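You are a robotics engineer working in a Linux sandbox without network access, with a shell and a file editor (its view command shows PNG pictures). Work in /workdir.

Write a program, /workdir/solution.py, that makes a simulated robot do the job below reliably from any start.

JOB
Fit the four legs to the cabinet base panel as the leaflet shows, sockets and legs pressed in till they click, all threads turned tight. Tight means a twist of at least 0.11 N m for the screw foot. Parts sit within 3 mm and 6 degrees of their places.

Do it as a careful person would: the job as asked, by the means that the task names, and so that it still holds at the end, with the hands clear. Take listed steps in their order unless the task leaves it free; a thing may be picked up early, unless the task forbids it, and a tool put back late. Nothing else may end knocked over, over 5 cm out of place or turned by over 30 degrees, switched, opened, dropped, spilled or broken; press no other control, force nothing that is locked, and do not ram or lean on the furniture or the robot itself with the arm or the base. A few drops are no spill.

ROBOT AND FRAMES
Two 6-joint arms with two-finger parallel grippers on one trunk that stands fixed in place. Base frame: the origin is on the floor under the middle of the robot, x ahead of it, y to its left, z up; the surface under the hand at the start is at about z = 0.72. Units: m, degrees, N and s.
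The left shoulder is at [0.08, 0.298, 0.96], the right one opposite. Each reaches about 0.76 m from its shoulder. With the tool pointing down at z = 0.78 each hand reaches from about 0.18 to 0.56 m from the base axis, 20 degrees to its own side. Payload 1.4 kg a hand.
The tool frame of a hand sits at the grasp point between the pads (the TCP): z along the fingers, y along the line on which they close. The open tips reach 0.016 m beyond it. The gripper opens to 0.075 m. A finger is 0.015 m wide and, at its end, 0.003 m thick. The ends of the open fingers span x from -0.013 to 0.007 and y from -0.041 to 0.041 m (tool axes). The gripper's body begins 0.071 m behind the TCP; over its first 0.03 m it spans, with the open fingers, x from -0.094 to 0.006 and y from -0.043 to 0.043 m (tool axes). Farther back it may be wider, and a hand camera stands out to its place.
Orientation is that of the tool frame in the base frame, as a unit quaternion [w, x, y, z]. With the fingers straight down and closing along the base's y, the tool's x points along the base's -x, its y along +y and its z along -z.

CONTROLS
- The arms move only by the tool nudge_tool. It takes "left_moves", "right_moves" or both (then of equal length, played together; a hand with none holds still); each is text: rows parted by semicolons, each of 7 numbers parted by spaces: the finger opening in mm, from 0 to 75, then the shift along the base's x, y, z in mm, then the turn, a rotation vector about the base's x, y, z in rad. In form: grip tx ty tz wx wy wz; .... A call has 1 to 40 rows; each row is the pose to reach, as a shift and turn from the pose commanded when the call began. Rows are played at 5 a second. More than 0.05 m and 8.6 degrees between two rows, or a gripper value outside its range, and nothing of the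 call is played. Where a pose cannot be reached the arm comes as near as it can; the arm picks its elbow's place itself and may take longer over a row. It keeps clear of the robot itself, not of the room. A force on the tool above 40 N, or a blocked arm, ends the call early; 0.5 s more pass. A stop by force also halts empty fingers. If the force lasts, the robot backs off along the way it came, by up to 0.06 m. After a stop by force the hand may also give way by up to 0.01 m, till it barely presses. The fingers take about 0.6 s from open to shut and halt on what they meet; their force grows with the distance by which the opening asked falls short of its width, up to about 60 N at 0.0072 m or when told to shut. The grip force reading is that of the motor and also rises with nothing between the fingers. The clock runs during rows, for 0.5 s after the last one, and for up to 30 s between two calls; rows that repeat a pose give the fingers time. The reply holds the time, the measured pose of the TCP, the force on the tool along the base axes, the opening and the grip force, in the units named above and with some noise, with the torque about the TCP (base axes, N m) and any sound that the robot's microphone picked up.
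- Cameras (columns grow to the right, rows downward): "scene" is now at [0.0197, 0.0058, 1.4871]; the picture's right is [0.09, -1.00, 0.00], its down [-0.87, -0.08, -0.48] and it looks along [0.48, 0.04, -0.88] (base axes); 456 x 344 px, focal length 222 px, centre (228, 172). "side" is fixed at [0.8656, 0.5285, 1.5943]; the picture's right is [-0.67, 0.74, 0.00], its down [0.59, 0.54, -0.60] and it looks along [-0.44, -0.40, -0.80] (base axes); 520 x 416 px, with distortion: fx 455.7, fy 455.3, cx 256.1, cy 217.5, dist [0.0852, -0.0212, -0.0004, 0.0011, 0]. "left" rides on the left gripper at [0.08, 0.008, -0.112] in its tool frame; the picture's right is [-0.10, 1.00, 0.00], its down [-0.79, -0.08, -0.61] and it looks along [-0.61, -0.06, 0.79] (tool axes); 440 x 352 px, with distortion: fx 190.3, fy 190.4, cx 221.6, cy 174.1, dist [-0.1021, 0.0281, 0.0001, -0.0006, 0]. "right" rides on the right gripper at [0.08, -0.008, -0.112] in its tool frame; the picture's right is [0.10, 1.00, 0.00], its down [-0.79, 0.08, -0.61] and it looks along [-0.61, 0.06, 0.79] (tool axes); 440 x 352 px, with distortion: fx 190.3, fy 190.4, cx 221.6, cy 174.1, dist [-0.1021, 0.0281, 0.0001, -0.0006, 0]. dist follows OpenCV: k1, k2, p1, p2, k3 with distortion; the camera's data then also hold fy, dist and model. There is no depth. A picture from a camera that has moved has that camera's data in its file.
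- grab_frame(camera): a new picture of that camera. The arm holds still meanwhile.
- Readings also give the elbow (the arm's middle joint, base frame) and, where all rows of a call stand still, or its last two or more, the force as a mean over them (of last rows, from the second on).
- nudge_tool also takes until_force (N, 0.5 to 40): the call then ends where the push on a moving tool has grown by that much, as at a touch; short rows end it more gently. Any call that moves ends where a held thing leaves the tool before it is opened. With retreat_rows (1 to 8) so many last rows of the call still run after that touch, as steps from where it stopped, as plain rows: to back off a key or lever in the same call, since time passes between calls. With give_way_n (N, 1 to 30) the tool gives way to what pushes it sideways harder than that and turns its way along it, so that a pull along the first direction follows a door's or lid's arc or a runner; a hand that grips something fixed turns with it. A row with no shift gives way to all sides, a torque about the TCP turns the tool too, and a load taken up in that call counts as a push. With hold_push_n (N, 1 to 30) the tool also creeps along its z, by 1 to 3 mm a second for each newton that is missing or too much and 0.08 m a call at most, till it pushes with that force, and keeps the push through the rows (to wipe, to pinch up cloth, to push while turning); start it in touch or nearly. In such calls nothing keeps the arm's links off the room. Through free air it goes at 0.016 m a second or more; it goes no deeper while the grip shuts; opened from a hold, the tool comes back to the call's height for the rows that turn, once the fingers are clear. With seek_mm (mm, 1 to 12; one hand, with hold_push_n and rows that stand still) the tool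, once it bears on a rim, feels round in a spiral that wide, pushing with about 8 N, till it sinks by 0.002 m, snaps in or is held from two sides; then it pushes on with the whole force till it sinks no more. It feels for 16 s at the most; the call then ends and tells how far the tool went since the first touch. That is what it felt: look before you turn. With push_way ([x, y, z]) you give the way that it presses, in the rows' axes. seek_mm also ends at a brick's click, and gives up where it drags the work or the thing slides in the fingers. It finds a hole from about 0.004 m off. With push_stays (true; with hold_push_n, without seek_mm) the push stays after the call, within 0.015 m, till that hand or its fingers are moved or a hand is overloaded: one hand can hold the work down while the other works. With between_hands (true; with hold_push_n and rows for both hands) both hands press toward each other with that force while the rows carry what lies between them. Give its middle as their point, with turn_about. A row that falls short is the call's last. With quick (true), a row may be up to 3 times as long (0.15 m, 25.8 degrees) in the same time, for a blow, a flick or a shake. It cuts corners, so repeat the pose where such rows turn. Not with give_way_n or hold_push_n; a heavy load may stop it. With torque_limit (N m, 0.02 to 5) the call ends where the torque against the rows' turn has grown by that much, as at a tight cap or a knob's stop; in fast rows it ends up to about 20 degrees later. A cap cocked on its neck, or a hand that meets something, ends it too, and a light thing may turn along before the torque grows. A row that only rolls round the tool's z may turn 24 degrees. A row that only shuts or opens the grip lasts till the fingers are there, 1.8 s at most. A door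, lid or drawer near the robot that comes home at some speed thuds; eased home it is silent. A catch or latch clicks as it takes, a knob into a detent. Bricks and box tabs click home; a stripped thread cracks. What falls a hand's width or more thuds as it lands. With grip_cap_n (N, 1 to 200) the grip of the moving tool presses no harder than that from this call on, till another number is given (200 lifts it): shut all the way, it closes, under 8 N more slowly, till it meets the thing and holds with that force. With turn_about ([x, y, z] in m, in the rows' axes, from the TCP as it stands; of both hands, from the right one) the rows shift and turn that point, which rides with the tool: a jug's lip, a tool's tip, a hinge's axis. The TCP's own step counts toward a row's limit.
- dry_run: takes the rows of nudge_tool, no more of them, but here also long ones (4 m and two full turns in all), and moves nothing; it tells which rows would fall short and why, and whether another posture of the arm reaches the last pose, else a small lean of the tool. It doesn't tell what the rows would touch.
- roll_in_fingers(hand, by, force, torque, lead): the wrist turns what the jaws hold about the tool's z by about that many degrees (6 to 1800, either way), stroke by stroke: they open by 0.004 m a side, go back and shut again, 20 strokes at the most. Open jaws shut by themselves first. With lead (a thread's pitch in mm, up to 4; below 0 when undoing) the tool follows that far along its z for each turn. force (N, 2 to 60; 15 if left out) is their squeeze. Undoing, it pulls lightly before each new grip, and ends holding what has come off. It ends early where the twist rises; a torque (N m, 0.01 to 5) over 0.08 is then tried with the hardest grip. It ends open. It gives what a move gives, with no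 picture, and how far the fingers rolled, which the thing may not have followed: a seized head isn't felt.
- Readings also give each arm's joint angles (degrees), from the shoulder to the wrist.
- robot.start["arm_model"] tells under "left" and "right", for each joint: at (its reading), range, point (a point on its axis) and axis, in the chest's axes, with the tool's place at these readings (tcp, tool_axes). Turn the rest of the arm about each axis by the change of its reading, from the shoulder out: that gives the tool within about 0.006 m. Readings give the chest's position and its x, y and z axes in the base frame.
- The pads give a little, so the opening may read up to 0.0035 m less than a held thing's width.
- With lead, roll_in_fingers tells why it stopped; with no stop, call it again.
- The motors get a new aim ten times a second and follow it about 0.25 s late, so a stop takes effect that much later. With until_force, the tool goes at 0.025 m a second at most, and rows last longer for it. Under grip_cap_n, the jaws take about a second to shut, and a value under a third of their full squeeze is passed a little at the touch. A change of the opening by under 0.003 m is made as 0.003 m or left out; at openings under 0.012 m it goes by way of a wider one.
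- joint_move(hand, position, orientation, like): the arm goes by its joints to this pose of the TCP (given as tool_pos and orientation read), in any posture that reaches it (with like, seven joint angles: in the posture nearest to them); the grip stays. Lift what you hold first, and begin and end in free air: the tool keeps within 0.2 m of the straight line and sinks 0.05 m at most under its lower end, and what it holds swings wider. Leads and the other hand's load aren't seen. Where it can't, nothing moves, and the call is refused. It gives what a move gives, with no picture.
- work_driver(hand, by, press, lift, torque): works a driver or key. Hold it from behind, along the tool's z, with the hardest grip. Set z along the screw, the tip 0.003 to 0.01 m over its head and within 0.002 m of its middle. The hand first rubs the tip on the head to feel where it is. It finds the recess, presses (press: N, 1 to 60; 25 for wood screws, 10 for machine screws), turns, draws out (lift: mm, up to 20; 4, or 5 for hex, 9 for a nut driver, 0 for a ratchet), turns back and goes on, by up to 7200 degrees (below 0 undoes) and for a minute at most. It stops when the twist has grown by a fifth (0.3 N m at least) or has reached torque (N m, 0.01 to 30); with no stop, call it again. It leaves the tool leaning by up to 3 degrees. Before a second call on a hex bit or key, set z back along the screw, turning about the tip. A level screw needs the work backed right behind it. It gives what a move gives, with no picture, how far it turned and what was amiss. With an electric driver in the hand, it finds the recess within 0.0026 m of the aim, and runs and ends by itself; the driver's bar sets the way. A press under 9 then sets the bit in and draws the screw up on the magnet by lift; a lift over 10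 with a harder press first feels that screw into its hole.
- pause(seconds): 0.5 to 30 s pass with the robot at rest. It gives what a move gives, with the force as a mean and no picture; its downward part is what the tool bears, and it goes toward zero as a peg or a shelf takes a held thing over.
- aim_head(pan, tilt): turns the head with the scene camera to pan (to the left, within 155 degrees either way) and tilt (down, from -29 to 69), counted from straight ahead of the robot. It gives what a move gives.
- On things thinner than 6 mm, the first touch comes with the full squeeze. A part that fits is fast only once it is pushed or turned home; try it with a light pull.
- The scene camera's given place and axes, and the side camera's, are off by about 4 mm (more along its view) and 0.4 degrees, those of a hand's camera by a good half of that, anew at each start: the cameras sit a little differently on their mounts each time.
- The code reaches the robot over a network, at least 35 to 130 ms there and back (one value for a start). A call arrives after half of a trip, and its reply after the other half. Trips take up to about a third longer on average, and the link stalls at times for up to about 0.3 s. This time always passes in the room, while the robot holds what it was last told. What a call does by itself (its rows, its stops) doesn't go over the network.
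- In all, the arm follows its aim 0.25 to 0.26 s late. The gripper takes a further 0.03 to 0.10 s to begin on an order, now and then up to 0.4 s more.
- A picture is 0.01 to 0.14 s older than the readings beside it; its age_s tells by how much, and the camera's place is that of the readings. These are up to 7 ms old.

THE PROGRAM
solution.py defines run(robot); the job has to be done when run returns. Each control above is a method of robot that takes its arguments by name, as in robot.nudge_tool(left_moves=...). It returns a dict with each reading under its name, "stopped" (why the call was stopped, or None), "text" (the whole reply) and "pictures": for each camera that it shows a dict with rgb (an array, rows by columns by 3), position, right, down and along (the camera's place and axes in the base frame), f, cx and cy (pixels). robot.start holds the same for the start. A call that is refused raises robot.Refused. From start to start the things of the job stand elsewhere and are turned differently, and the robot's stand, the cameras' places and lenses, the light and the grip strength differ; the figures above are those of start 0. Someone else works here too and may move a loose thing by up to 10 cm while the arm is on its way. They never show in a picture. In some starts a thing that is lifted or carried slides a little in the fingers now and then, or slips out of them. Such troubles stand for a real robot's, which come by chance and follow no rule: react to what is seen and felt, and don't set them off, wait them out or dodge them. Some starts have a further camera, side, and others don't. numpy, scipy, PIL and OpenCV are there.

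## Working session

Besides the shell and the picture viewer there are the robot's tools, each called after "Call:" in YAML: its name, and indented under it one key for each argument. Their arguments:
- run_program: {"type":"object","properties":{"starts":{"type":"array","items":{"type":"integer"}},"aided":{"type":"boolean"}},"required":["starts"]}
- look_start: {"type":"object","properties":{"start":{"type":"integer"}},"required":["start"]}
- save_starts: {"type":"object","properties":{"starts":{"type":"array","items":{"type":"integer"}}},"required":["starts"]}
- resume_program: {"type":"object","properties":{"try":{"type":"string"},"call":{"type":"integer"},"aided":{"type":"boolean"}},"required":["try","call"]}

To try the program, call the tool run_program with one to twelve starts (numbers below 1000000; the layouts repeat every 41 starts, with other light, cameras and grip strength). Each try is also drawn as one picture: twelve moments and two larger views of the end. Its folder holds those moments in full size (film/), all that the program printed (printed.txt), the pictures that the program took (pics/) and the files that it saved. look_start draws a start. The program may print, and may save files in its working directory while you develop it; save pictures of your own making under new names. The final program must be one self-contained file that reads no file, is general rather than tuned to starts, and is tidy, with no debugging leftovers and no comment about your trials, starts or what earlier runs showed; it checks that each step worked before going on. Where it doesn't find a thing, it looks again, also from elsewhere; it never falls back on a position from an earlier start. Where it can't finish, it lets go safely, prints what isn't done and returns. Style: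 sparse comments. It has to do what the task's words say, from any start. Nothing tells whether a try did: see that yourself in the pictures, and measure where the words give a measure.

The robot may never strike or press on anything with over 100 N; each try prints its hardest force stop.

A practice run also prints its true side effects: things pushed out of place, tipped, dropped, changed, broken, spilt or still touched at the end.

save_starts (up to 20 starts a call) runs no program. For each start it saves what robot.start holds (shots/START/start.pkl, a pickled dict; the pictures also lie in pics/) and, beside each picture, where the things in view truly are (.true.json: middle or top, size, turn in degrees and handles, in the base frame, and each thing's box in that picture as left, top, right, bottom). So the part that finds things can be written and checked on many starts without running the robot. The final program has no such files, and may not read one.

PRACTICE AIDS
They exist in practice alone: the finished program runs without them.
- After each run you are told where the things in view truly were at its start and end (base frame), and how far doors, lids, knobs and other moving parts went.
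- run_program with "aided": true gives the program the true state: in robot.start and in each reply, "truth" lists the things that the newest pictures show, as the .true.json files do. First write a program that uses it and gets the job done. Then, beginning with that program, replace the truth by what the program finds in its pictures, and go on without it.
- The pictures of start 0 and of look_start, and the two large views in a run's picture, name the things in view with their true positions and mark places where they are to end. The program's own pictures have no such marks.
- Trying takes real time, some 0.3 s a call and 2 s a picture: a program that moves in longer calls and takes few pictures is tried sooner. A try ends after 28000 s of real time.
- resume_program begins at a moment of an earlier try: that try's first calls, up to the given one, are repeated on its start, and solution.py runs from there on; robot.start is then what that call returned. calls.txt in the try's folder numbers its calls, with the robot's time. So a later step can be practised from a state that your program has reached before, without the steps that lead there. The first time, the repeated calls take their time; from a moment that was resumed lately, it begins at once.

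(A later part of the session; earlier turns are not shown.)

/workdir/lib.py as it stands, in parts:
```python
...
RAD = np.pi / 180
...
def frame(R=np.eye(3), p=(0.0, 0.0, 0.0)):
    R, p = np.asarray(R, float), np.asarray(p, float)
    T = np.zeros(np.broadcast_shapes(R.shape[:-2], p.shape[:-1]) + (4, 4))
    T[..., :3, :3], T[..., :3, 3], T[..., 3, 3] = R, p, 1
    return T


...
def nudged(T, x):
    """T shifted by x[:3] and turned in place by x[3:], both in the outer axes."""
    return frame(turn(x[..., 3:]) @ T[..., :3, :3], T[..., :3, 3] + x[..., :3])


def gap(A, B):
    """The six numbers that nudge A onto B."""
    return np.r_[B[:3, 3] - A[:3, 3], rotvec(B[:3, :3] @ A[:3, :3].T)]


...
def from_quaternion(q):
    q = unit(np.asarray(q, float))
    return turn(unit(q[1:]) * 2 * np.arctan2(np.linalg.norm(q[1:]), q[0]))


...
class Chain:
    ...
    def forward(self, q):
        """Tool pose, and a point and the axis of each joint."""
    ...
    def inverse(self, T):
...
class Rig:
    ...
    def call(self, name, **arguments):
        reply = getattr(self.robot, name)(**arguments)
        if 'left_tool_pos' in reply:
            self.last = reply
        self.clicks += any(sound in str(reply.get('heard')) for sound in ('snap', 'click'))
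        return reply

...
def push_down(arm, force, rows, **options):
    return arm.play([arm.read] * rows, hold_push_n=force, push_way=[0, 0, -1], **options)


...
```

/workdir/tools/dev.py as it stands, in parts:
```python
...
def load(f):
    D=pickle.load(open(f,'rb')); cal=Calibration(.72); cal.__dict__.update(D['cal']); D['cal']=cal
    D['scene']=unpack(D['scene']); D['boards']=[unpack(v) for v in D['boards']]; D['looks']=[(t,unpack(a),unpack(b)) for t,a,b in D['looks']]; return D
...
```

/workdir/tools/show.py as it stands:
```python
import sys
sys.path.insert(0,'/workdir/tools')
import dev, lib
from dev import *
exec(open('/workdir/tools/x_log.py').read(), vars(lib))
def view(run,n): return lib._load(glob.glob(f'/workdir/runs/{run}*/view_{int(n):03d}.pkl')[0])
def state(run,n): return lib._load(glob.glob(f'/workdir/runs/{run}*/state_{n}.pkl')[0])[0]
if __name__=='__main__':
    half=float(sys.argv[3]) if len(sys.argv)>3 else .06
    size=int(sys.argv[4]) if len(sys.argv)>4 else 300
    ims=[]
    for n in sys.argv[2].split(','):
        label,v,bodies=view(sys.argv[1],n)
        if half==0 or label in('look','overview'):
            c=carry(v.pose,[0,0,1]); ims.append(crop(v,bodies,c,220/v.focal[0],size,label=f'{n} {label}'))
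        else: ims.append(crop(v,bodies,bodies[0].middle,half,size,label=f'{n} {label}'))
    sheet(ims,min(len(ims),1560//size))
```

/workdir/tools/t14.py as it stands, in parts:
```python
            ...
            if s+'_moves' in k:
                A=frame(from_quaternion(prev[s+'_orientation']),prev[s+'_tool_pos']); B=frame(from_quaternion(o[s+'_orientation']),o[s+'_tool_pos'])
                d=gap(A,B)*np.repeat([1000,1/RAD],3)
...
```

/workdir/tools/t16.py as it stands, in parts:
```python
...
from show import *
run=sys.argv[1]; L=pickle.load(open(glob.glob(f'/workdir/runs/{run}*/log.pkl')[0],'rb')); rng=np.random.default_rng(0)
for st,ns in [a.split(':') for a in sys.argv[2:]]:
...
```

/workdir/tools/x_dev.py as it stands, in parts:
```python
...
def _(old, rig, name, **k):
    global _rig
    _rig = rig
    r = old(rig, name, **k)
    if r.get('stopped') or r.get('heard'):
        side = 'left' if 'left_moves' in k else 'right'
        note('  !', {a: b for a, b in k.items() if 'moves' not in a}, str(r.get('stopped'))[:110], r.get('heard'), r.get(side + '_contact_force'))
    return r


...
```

```bash
cd /workdir && cat > tools/t17.py <<'EOF'
# joint stiffness from presses: command minus reading is recovered from the following free moves
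import sys; sys.path.insert(0,'/workdir/tools')
from show import *
run='015'
L=pickle.load(open(glob.glob(f'/workdir/runs/{run}*/log.pkl')[0],'rb')); rig=state(run,0)
def rd(o,s): return frame(from_quaternion(o[s+'_orientation']),o[s+'_tool_pos'])
D=[]
for i,(n,k,o) in enumerate(L):
    if k.get('hold_push_n',0)>=18 and 'hold_push_n' not in L[i+1][1]:
        s='left' if 'left_moves' in k else 'right'; arm=rig.arms[s=='right']
        C=rd(L[i+3][2],s)
        for j in (3,2,1):
            r=np.array([float(x) for x in L[i+j][1][s+'_moves'].split(';')[-1].split()])[1:]/np.repeat([1000,1],3)
            C=nudged(C,-r)
        R=rd(o,s); q=arm.chain.inverse(R); _,pts,axes=arm.chain.forward(q)
        J=np.c_[np.cross(axes,R[:3,3]-pts),axes].T
        w=np.r_[o[s+'_contact_force'],o[s+'_moment']]
        tau=-J.T@w; dq=arm.chain.inverse(C)-q
        j=i-1
        while L[j][1].get('hold_push_n',0)>=18: j-=1
        o0=L[j][2]; dl=q-arm.chain.inverse(rd(o0,s)); tau0=-J.T@np.r_[o0[s+'_contact_force'],o0[s+'_moment']]
        print(i,s,'cmd-read',gap(R,C)*np.repeat([1000,1/RAD],3),'w',w,'\n    dq',dq/RAD,'tau',tau,'K',tau/dq,'\n    link',dl/RAD,'dtau',tau-tau0)
        D.append((dq,tau))
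dq,tau=map(np.array,zip(*D)); print((tau*dq).sum(0)/(dq*dq).sum(0))
for r,st in(('015',659),('016_start33',236),('016_start23',266)):
    c=state(r,st).calibration
    for s in c.ARMS: print(r,s,'sag deg/Nm',c.x[c.ARMS[s]][12:18]/RAD,np.sqrt(np.diag(c.cov))[c.ARMS[s]][12:18]/RAD)
EOF
python3 tools/t17.py
```

```text
50 right cmd-read [  0.74   0.92 -13.73  -0.19  -0.05  -0.21] w [-11.6   -3.8   19.    -0.34  -0.37   0.02] 
    dq [ 0.14  1.76 -0.28 -1.54 -0.34  0.23] tau [-0.41  8.38  2.5  -1.01 -0.35 -0.02] K [-163.66  272.09 -506.07   37.36   59.82   -4.3 ] 
    link [-0.06  0.41  0.02 -0.23  0.42 -0.25] dtau [-0.16  4.47  0.37 -1.45 -0.19 -0.04]
74 left cmd-read [ -1.37   1.72 -15.02   0.45   0.53  -0.06] w [-10.     2.3   18.4   -0.1   -0.33  -0.04] 
    dq [ 0.05  1.77 -0.09 -1.06  0.27  0.23] tau [-0.03  7.98  2.43 -1.1   0.24  0.03] K [  -34.85   257.98 -1610.46    59.29    50.       7.12] 
    link [ 0.01  0.41  0.03 -0.33 -0.12 -0.01] dtau [ 0.05  5.49  2.05 -0.3   0.24 -0.  ]
100 right cmd-read [  0.04  -1.29 -13.97  -0.08  -0.08  -0.  ] w [-5.5  -3.2  18.7   0.58 -0.38  0.08] 
    dq [-0.1   1.25  0.94 -2.2  -0.11 -0.1 ] tau [ 0.1   7.84  2.72 -1.16 -0.08 -0.11] K [-60.47 360.02 166.11  30.13  40.2   67.39] 
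    link [ 0.1   0.44 -0.15  0.01 -0.11  0.23] dtau [ 0.48  4.33  0.56 -1.54  0.02 -0.16]
128 left cmd-read [ -0.18  -0.85 -12.33   0.01   0.02  -0.11] w [-5.7   3.6  19.6  -0.14 -1.    0.12] 
    dq [-0.11  1.44  0.35 -1.76  0.   -0.  ] tau [-0.92  7.79  2.62 -1.05  0.04 -0.13] K [ 459.56  310.15  433.53   34.11 2921.06 1506.66] 
    link [ 0.08  0.52 -0.24  0.02 -0.17  0.18] dtau [-0.55  6.09  2.1  -0.65  0.1  -0.08]
153 right cmd-read [ -4.91  -1.41 -23.95  -0.41   1.54  -0.54] w [-11.5   -4.7   28.2    0.04   0.2    0.26] 
    dq [ 0.05  2.23  0.71 -1.35 -0.17  0.6 ] tau [-0.15 13.9   5.81 -0.22 -0.12  0.18] K [-162.82  357.84  469.72    9.22   41.83   17.14] 
    link [ 0.03  0.69  0.9  -2.79  0.06 -0.52] dtau [ 0.48 10.19  3.13 -1.26  0.05  0.21]
181 left cmd-read [ -2.15   0.35 -16.71   0.3    0.79  -0.09] w [-4.9   0.3  17.7   0.12  0.27  0.02] 
    dq [-0.05  1.46  0.84 -1.46  0.11  0.09] tau [ 0.38  8.43  3.68 -0.57  0.16  0.05] K [-435.79  331.58  251.14   22.28   82.36   32.86] 
    link [-0.   -0.23  1.4  -1.4   0.03  0.  ] dtau [ 0.28  5.42  1.69 -1.17  0.11 -0.05]
218 right cmd-read [  0.73   0.97 -12.85  -0.     0.01   0.  ] w [ 2.9   2.3  18.1  -0.04  0.06  0.02] 
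    dq [ 0.06  1.18  0.75 -1.93 -0.01  0.06] tau [-0.38  8.69  5.26  0.6  -0.06  0.01] K [-355.24  420.63  402.69  -17.98  448.5     9.26] 
    link [-0.06  0.32  1.54 -1.87  0.01 -0.06] dtau [-0.32  7.94  4.52  0.25 -0.04  0.01]
245 left cmd-read [ -0.07  -0.15 -11.71   0.05   0.12  -0.01] w [ 3.3  -0.8  17.8  -0.01  0.2  -0.06] 
    dq [-0.03  1.12  0.8  -1.8   0.02 -0.02] tau [ 0.02  7.64  4.81  0.29  0.   -0.06] K [-48.99 390.58 342.51  -9.26   1.96 183.49] 
    link [ 0.04  0.31  1.4  -1.83  0.1   0.03] dtau [-0.1   7.67  5.1   0.59 -0.08 -0.11]
[-16.44 327.12 287.11  16.78  54.98  15.15]
015 left sag deg/Nm [0.   0.03 0.08 0.54 0.66 0.06] [0.05 0.02 0.06 0.18 0.24 0.49]
015 right sag deg/Nm [ 0.    0.04  0.07  0.14  0.43 -0.03] [0.05 0.02 0.05 0.12 0.22 0.49]
016_start33 left sag deg/Nm [ 0.    0.05  0.08  0.43  0.77 -0.01] [0.05 0.02 0.03 0.11 0.25 0.49]
016_start33 right sag deg/Nm [ 0.    0.04  0.07  0.19  0.7  -0.05] [0.05 0.02 0.07 0.2  0.33 0.49]
016_start23 left sag deg/Nm [ 0.    0.04  0.06  0.51  0.58 -0.06] [0.05 0.01 0.05 0.16 0.37 0.49]
016_start23 right sag deg/Nm [0.   0.04 0.05 0.59 0.42 0.03] [0.05 0.01 0.05 0.16 0.37 0.49]
```

```bash
cd /workdir && cut -c1-220 runs/016_start33/dev.txt | grep -v -e "in hand" -e "push 1 " -e "hold_push" | awk '$1>=239' | sed -e 's/the commanded pose.*one//' -e 's/stopped in row//' ; grep "in hand" runs/016_start33/dev.txt | cut -c1-200 | sed -e 's/ [012]:[01]\.[0-9]*\/[0-9]*//g'
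```

```text
239 469s   confirm 0.89/79 [-0.2 -0.4 -0.6  0.  -0.  -0. ] TRUE[-1.8 -0.6  0.1] tilt 0 est 0.0
243 473s   confirm 0.81/78 [-0.1 -0.4 -0.5  0.  -0.  -0. ] TRUE[-1.7 -0.2  0.5] tilt 0 est 0.0
251 486s   look 0:0.82/282 1:0.39/9 2:0.89/44
255 493s   push 4  [-0.2  0.1 24.8] -> [ 0.6 -0.8 -0.5 -0.3 -0.4 -0.1] F [5.1 2.1 6. ]
256 495s   push 18  [ 0.6 -0.8 -0.5] -> [-0.2 -2.6 -4.2 -1.  -0.7 -0.3] F [-0.6  1.8 19.7]
259 500s -- state 259 real 671
259 500s PLAN left foot[0.563, 0.34, 0.744]/0 -> 2 foot[0.648, 0.1, 0.834]/0 cost 2.57 pitch 45 tool tilts [45, 45] cpu 2.9
263 513s   confirm 0.86/61 [-0.8  0.3 -0.6 -0.  -0.  -0.1] TRUE[2.  0.7 0.7] tilt 0 est 0.0
266 517s   confirm 0.66/56 [ 0.3  1.2 -0.4 -0.  -0.  -0.2] TRUE[ 1.7 -0.4  1. ] tilt 0 est 0.0
279 531s   push 4  [-0.3 -0.2 13.9] -> [-0.4 -0.2 -2.8  0.1 -0.3  0.1] F [ 0.9 -0.5  6.8]
281 534s -- state 281 real 715
281 534s STROKE left [ 50. 360.  85.]
284 539s   ! {'until_force': 12}  9 (left hand): the force on the tool changed by as much as was asked;  [-1.0, -0.1, 0.3]
287 540s   look 0:0.44/132 1:0.00/14
293 549s   twist 83 by 83.5 False M [-0.01  0.04  0.  ] F [-0.5  1.4  0.2] w 45.8 panel [577.5 -27.1  85. ] [(0.844, -43.0, 2)]
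296 554s   look 0:0.10/131
297 554s   look 0:0.57/122 1:0.86/29
303 564s   twist 168 by 84.7 False M [0.11 0.05 0.08] F [ 8.4 -1.   1.9] w 46.0 panel [573.2 -26.4  86.1] [(0.833, -129.0, 0)]
311 577s   twist 252 by 84.1 False M [-0.05 -0.08  0.07] F [-12.7   1.5  -0.6] w 46.4 panel [573.1 -24.6  85.9] [(0.832, 146.0, 0)]
319 589s   twist 336 by 83.8 False M [0.04 0.31 0.07] F [ 6.1 -0.3  0.4] w 46.6 panel [573.2 -24.6  85.8] [(0.832, 64.0, 0)]
327 602s   twist 420 by 84.1 False M [0.07 0.15 0.14] F [ 9.5 -0.5  1.1] w 46.2 panel [573.4 -24.3  85.7] [(0.831, -19.0, 0)]
330 606s   look 0:0.80/133 1:0.60/12
334 613s   twist 504 by 84.2 False M [0.1  0.08 0.13] F [-4.2  1.   1. ] w 45.5 panel [574.5 -24.6  85.6] [(0.83, -103.0, 0)]
337 617s   look 0:0.78/131 1:0.55/11
342 625s   twist 589 by 84.4 False M [0.16 0.   0.05] F [ 8.5 -0.6  2.6] w 46.2 panel [574.7 -24.5  85.5] [(0.83, 171.0, 0)]
350 638s   twist 673 by 84.3 False M [0.17 0.05 0.08] F [10.4 -0.6  1.7] w 46.4 panel [574.9 -24.6  85.4] [(0.829, 86.0, 0)]
353 642s   look 0:0.80/130 1:0.55/11
358 652s   twist 757 by 84.3 False M [0.13 0.12 0.08] F [11.5 -0.3  1.8] w 46.9 panel [574.8 -24.5  85.4] [(0.828, 3.0, 0)]
366 666s   twist 841 by 83.9 False M [ 0.02 -0.05  0.1 ] F [-6.8  1.1  0.3] w 46.2 panel [574.  -23.9  85.3] [(0.827, -79.0, 0)]
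373 678s   twist 925 by 83.9 False M [0.05 0.18 0.06] F [-3.2  0.2  0. ] w 45.5 panel [574.5 -24.1  85.4] [(0.827, -163.0, 0)]
381 691s   twist 1010 by 84.4 False M [0.11 0.16 0.05] F [10.7 -1.2  1.7] w 46.2 panel [574.5 -24.1  85.3] [(0.826, 112.0, 0)]
388 707s   ! {'torque_limit': 0.2}  24 (left hand): the torque grew by the amount asked;  [5.6, 0.1, 1.5]
388 707s   twist 1092 by 82.4 True M [ 0.1   0.02 -0.08] F [5.6 0.1 1.5] w 46.6 panel [574.9 -24.3  85.4] [(0.825, 30.0, 0)]
396 717s   ! {'torque_limit': 0.2}  3 (left hand): the torque grew by the amount asked;  [-2.8, 1.2, -0.6]
396 717s   twist 1093 by 1.1 True M [-0.01 -0.08 -0.04] F [-2.8  1.2 -0.6] w 46.4 panel [574.6 -24.   85.4] [(0.825, 32.0, 0)]
397 718s   ! {'torque_limit': 0.1}  3 (left hand): the torque grew by the amount asked;  [-3.8, 1.4, -0.9]
397 718s   twist 1094 by 0.7 True M [ 0.06 -0.12 -0.06] F [-3.8  1.4 -0.9] w 46.4 panel [574.6 -24.   85.4] [(0.825, 31.0, 0)]
399 719s   thread left -95
400 721s -- state 400 real 944
400 721s PLAN right foot[0.577, -0.353, 0.745]/0 -> 0 foot[0.627, -0.157, 0.835]/0 cost 1.69 pitch 30 tool tilts [30, 30] cpu 2.1
403 732s   confirm 0.90/66 [-0.4 -0.9 -0.4 -0.   0.  -0. ] TRUE[2.6 0.1 0.4] tilt 0 est 0.0
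409 738s   confirm 0.81/61 [-0.3 -0.8 -0.3  0.  -0.  -0.2] TRUE[2.7 0.9 0.6] tilt 0 est 0.0
421 752s   push 4  [ 0.2 -0.3 14.2] -> [-0.4  0.3 -1.8  0.1  0.1 -0.2] F [0.7 0.  5.1]
423 755s -- state 423 real 987
423 755s STROKE right [ 45. 310. 120.]
435 773s   twist 120 by 119.7 False M [ 0.05 -0.03  0.03] F [-7.2 -4.   0.4] w 46.0 panel [576.7 -21.6  85.6] [(0.833, 6.0, 0)]
442 786s   twist 239 by 119.4 False M [-0.04  0.13  0.07] F [-6.4 -4.2  1. ] w 46.0 panel [576.4 -22.3  85.4] [(0.832, -114.0, 0)]
450 801s   twist 358 by 119.2 False M [ 0.12 -0.11  0.02] F [-9.1 -4.7 -0.4] w 46.4 panel [576.2 -22.2  85.4] [(0.831, 127.0, 0)]
458 817s   twist 478 by 119.6 False M [-0.1   0.13  0.06] F [-5.8 -3.  -0.6] w 46.0 panel [576.1 -22.7  85.3] [(0.83, 7.0, 0)]
466 832s   twist 597 by 119.5 False M [0.05 0.08 0.08] F [7.7 5.  2.1] w 46.2 panel [576.2 -22.4  85.3] [(0.829, -113.0, 0)]
472 844s   twist 717 by 119.3 False M [0.05 0.11 0.09] F [-0.9 -0.8  0.4] w 46.2 panel [576.1 -22.7  85.3] [(0.828, 128.0, 0)]
480 859s   twist 836 by 119.4 False M [ 0.06 -0.03  0.03] F [-6.2 -2.6 -0.1] w 46.4 panel [576.1 -22.5  85.4] [(0.827, 8.0, 0)]
487 874s   twist 955 by 119.4 False M [0.02 0.06 0.09] F [6.8 3.3 1.3] w 46.2 panel [575.9 -22.6  85.4] [(0.826, -111.0, 0)]
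494 891s   twist 1075 by 119.2 False M [ 0.09 -0.12  0.23] F [-6.3 -4.5  0.1] w 46.2 panel [576.  -22.4  85.3] [(0.825, 130.0, 0)]
500 901s   ! {'torque_limit': 0.2}  3 (right hand): the torque grew by the amount asked;  [-11.1, -0.2, 0.5]
500 901s   twist 1079 by 4.4 True M [ 0.1  -0.17 -0.17] F [-11.1  -0.2   0.5] w 46.6 panel [575.8 -22.6  85.3] [(0.825, 128.0, 0)]
501 902s   ! {'torque_limit': 0.1}  4 (right hand): the torque grew by the amount asked;  [-9.1, 0.3, -0.8]
501 902s   twist 1080 by 1.0 True M [ 0.08 -0.09 -0.12] F [-9.1  0.3 -0.8] w 46.6 panel [575.8 -22.6  85.3] [(0.825, 127.0, 0)]
503 903s   thread left -80
504 905s -- state 504 real 1166
504 905s PLAN left foot[0.485, 0.341, 0.745]/0 -> 3 foot[0.524, 0.113, 0.835]/0 cost 0.90 pitch 20 tool tilts [20, 20] cpu 1.2
507 914s   confirm 0.90/70 [-0.6 -0.3 -0.4 -0.  -0.   0. ] TRUE[-1.8  0.8  0.5] tilt 0 est 0.0
512 919s   confirm 0.84/64 [-0.2  0.2 -0.2 -0.  -0.   0.5] TRUE[-1.6  0.6  0.6] tilt 0 est 0.0
522 934s   push 4  [-0.1 -0.5 13.7] -> [-0.8  0.2 -1.6 -0.1 -0.  -0.1] F [1.2 0.4 8. ]
524 936s -- state 524 real 1202
524 936s STROKE left [ 15. 170. 155.]
527 942s   ! {'until_force': 12}  6 (left hand): the force on the tool changed by as much as was asked;  [1.6, -0.4, -1.1]
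531 945s   look 0:0.34/209 1:0.72/101
535 954s   twist 155 by 155.0 False M [0.04 0.02 0.02] F [-12.2   2.9  -2.3] w 45.5 panel [576.3 -22.7  85.5] [(0.833, 96.0, 0)]
541 968s   twist 310 by 154.6 False M [0.01 0.22 0.04] F [-3.3  1.4 -0.4] w 46.0 panel [575.2 -24.   86.2] [(0.832, -57.0, 0)]
548 983s   twist 465 by 155.0 False M [ 0.05 -0.04  0.08] F [-10.7   3.5   0.3] w 46.6 panel [574.4 -24.2  86.2] [(0.831, 149.0, 0)]
554 997s   twist 619 by 154.7 False M [0.09 0.06 0.05] F [11.2 -3.2  0.5] w 46.9 panel [574.6 -24.   86.2] [(0.829, -5.0, 0)]
562 1012s   twist 774 by 154.4 False M [0.13 0.28 0.01] F [-8.1  4.9 -0.6] w 46.6 panel [574.4 -24.2  86.2] [(0.828, -160.0, 0)]
569 1027s   twist 928 by 154.4 False M [0.12 0.18 0.07] F [-7.9  3.2  0.8] w 46.4 panel [574.1 -24.   86.2] [(0.827, 46.0, 0)]
578 1049s   twist 1084 by 155.7 False M [ 0.01 -0.11  0.24] F [10.5 -2.9 -0.4] w 46.0 panel [574.  -24.2  86.2] [(0.825, -110.0, 0)]
586 1061s   ! {'torque_limit': 0.2}  3 (left hand): the torque grew by the amount asked;  [2.5, -1.6, -0.8]
586 1061s   twist 1088 by 4.3 True M [ 0.1   0.06 -0.04] F [ 2.5 -1.6 -0.8] w 45.5 panel [574.1 -24.3  86.2] [(0.825, -113.0, 0)]
587 1062s   ! {'torque_limit': 0.1}  3 (left hand): the torque grew by the amount asked;  [2.2, 0.3, 0.6]
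587 1062s   twist 1089 by 0.4 True M [0.05 0.1  0.  ] F [2.2 0.3 0.6] w 45.5 panel [574.1 -24.3  86.2] [(0.825, -113.0, 0)]
589 1063s   thread left -25
590 1065s -- state 590 real 1356
590 1065s PLAN right foot[0.498, -0.35, 0.745]/0 -> 1 foot[0.504, -0.149, 0.835]/0 cost 0.50 pitch 0 tool tilts [0, 0] cpu 0.4
593 1074s   confirm 0.90/75 [ 0.1 -0.1 -0.1 -0.  -0.  -0.3] TRUE[ 2.2 -0.4  0.1] tilt 0 est 0.0
597 1078s   confirm 0.84/72 [-0.3  0.  -0.2  0.   0.   0.4] TRUE[ 2.4 -0.4  0.4] tilt 0 est 0.0
608 1091s   push 4  [-1.  -0.3 13. ] -> [ 0.1 -0.4 -0.6 -0.2 -0.1 -0.3] F [4.8 1.9 5.3]
610 1094s -- state 610 real 1384
610 1094s STROKE right [  0. 180. 160.]
619 1108s   twist 160 by 159.9 False M [ 0.02 -0.02  0.04] F [4.8 1.7 0.2] w 46.6 panel [573.2 -23.5  86. ] [(0.833, 87.0, 0)]
627 1124s   twist 320 by 159.8 False M [-0.06  0.31  0.  ] F [4.8 0.5 0.9] w 46.0 panel [572.3 -22.9  86.1] [(0.832, -74.0, 0)]
633 1138s   twist 479 by 159.4 False M [-0.12  0.02  0.04] F [4.6 1.1 2.9] w 46.2 panel [571.9 -22.7  86.2] [(0.83, 127.0, 0)]
641 1153s   twist 639 by 160.1 False M [-0.12  0.22  0.04] F [ 6.1  2.1 -0.4] w 46.6 panel [571.9 -22.5  86.2] [(0.829, -33.0, 0)]
648 1168s   twist 799 by 159.9 False M [ 0.04 -0.06  0.05] F [ 3.   0.3 -3.7] w 45.8 panel [571.7 -22.5  86.2] [(0.828, 167.0, 0)]
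654 1182s   twist 959 by 159.8 False M [0.01 0.05 0.07] F [ 4.2  0.3 -0.1] w 46.2 panel [571.5 -22.3  86.2] [(0.826, 8.0, 0)]
660 1200s   ! {'torque_limit': 0.2}  33 (right hand): the torque grew by the amount asked;  [-6.3, 0.1, -0.1]
660 1200s   twist 1082 by 123.0 True M [ 0.01 -0.04 -0.16] F [-6.3  0.1 -0.1] w 46.6 panel [571.7 -22.2  86.1] [(0.825, -112.0, 0)]
661 1201s   ! {'torque_limit': 0.1}  4 (right hand): the torque grew by the amount asked;  [-2.5, -0.2, 0.0]
661 1201s   twist 1082 by 0.6 True M [-0.01  0.12  0.02] F [-2.5 -0.2  0. ] w 46.6 panel [571.7 -22.2  86.1] [(0.825, -113.0, 0)]
663 1202s   thread left -32
665 1208s END real 1516
41 104s   in hand 0.75/79 [ 0.2  0.2  0.2 -0.1  0.  -0. ] w 40.5 TRUE[0.  0.7 1.3] tilt 40 est 39.5
43 107s   in hand 0.77/78 [-0.9 -0.1  1.6 -0.6  3.5  0.3] w 40.3 TRUE[-1.8  1.7  0.4] tilt 91 est 91.4
62 153s   in hand 0.82/93 [ 1.2  0.2  0.9 -0.2  0.8 -0. ] w 40.3 TRUE[-1.6  2.1  2.3] tilt 0 est 0.9
64 157s   in hand 0.75/94 [-0.3  0.1 -0.1  0.5  0.1  0.9] w 40.3 TRUE[-1.7 -0.1  1. ] tilt 1 est 0.3
66 158s   in hand 0.71/96 [ 0.1 -0.   0.1  0.2  0.1  0.4] w 40.3 TRUE[-1.5  0.2  1.4] tilt 1 est 0.2
86 191s   in hand 0.69/93 [-0.9 -0.2 -0.6 -0.   0.  -0.1] w 39.4 TRUE[-0.3 -0.1 -0.2] tilt 0 est 0.3
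88 195s   in hand 0.75/91 [-0.1 -0.  -0.   0.1  0.   0.3] w 39.4 TRUE[0.1 0.2 0.1] tilt 0 est 0.2
90 197s   in hand 0.72/91 [ 0.1 -0.   0.1 -0.   0.  -0. ] w 39.4 TRUE[ 0.8  0.9 -0.1] tilt 0 est 0.0
119 259s   in hand 0.84/69 [0.3 0.1 0.2 0.1 0.  0.1] w 39.4 TRUE[-2.4  1.7  1. ] tilt 97 est 96.9
121 264s   in hand 0.70/68 [-0.7 -0.1 -0.6  0.   0.1  0.1] w 39.4 TRUE[-3.6  1.4  1. ] tilt 1 est 0.2
123 265s   in hand 0.75/67 [-0.   0.1 -0.   0.1  0.   0.1] w 39.4 TRUE[-4.3  0.6  1.1] tilt 1 est 0.4
150 320s   in hand 0.76/103 [-0.2 -0.2 -0.1  0.  -0.  -0.1] w 40.3 TRUE[-0.  -0.2  0.2] tilt 36 est 35.2
152 324s   in hand 0.77/102 [-0.1 -0.1 -0.  -0.1 -0.   0.2] w 40.3 TRUE[-0.  -0.8  0.5] tilt 1 est 0.4
154 326s   in hand 0.80/103 [ 0.  -0.   0.1 -0.  -0.   0.1] w 40.3 TRUE[-0.2  0.1 -0.4] tilt 1 est 0.2
177 362s   in hand 0.80/63 [ 2.5  0.3 -0.5  0.3 -1.7 -0.4] w 30.8 TRUE[-4.9 -1.1 -0.3] tilt 90 est 86.7
180 369s   in hand 0.82/63 [ 0.3  0.3  0.3 -0.  -0.   0. ] w 30.8 TRUE[-1.7  0.1  1.5] tilt 3 est 0.2
182 370s   in hand 0.82/64 [ 0.2 -0.2  0.1 -0.   0.   0. ] w 30.8 TRUE[-1.3  0.5  1.1] tilt 3 est 0.4
200 403s   in hand 0.81/82 [-0.2  0.  -0.1 -0.1 -0.1  0. ] w 31.2 TRUE[-0.9 13.6  0.8] tilt 0 est 0.2
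203 407s   in hand 0.74/82 [ 0.  -0.   0.1  0.  -0.1 -0. ] w 31.2 TRUE[-2.2  0.1  1.3] tilt 1 est 0.4
206 409s   in hand 0.77/82 [ 0.1  0.1  0.1 -0.  -0.   0. ] w 31.2 TRUE[-2.6 -0.3  1. ] tilt 0 est 0.1
224 443s   in hand 0.76/80 [ 0.3 -0.1  0.2  0.  -0.  -0. ] w 31.2 TRUE[-1.6  2.3  0.4] tilt 0 est 0.1
226 446s   in hand 0.77/80 [ 1.1  0.2  0.8 -0.  -0.1  0. ] w 30.8 TRUE[-1.2  1.2  1.5] tilt 1 est 0.3
228 448s   in hand 0.80/82 [ 0.1 -0.   0.1 -0.  -0.   0. ] w 30.8 TRUE[-1.   0.9  2.5] tilt 1 est 0.0
246 477s   in hand 0.78/69 [-0.3 -0.3  0.  -0.9  0.2  0. ] w 31.5 TRUE[-2.9  0.2  1.7] tilt 1 est 0.6
249 485s   in hand 0.73/69 [ 0.  -0.   0.1  0.1  0.  -0. ] w 31.2 TRUE[-0.7  1.3  1.6] tilt 1 est 0.3
251 486s   in hand 0.74/68 [ 0.   0.1  0.   0.   0.  -0. ] w 31.2 TRUE[-0.7  1.7  1.5] tilt 0 est 0.5
272 522s   in hand 0.62/63 [ 0.9  0.2  0.6 -0.  -0.   0. ] w 45.3 TRUE[2.1 0.  1.9] tilt 1 est 1.1
274 525s   in hand 0.59/63 [ 0.  0.  0. -0. -0.  0.] w 45.3 TRUE[0.9 0.1 2.1] tilt 1 est 0.5
276 527s   in hand 0.65/62 [-0.1 -0.  -0.1 -0.  -0.  -0. ] w 45.3 TRUE[0.8 0.6 1.3] tilt 0 est 0.2
414 743s   in hand 0.64/59 [ 0.9 -0.1  0.6  0.  -0.  -0. ] w 45.5 TRUE[2.6 2.1 1.2] tilt 1 est 0.4
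416 746s   in hand 0.56/59 [-0. -0. -0.  0.  0. -0.] w 45.5 TRUE[0.7 1.1 1.2] tilt 1 est 0.7
418 748s   in hand 0.60/59 [-0.  0. -0.  0.  0. -0.] w 45.5 TRUE[0.6 1.1 0.3] tilt 0 est 0.2
515 923s   in hand 0.68/58 [0.8 0.3 0.6 0.  0.  0.1] w 46.2 TRUE[-3.3  1.7  1.1] tilt 0 est 0.5
517 927s   in hand 0.56/59 [-0.1 -0.  -0.   0.   0.   0.1] w 46.2 TRUE[-0.8 -0.9  0.8] tilt 0 est 0.2
519 929s   in hand 0.57/59 [-0.  -0.1 -0.   0.   0.   0. ] w 46.2 TRUE[-0.6 -1.   1. ] tilt 0 est 0.2
600 1081s   in hand 0.74/48 [ 0.2 -0.4  0.2  0.   0.   0. ] w 46.2 TRUE[ 2.5 -0.3  0. ] tilt 0 est 0.2
602 1084s   in hand 0.75/48 [-0.1 -0.1 -0.   0.   0.   0.1] w 46.2 TRUE[-0.5  1.3  1.1] tilt 0 est 0.3
604 1086s   in hand 0.74/48 [ 0.  -0.   0.   0.   0.   0.1] w 46.2 TRUE[-0.4  1.8  0.9] tilt 0 est 0.0
```

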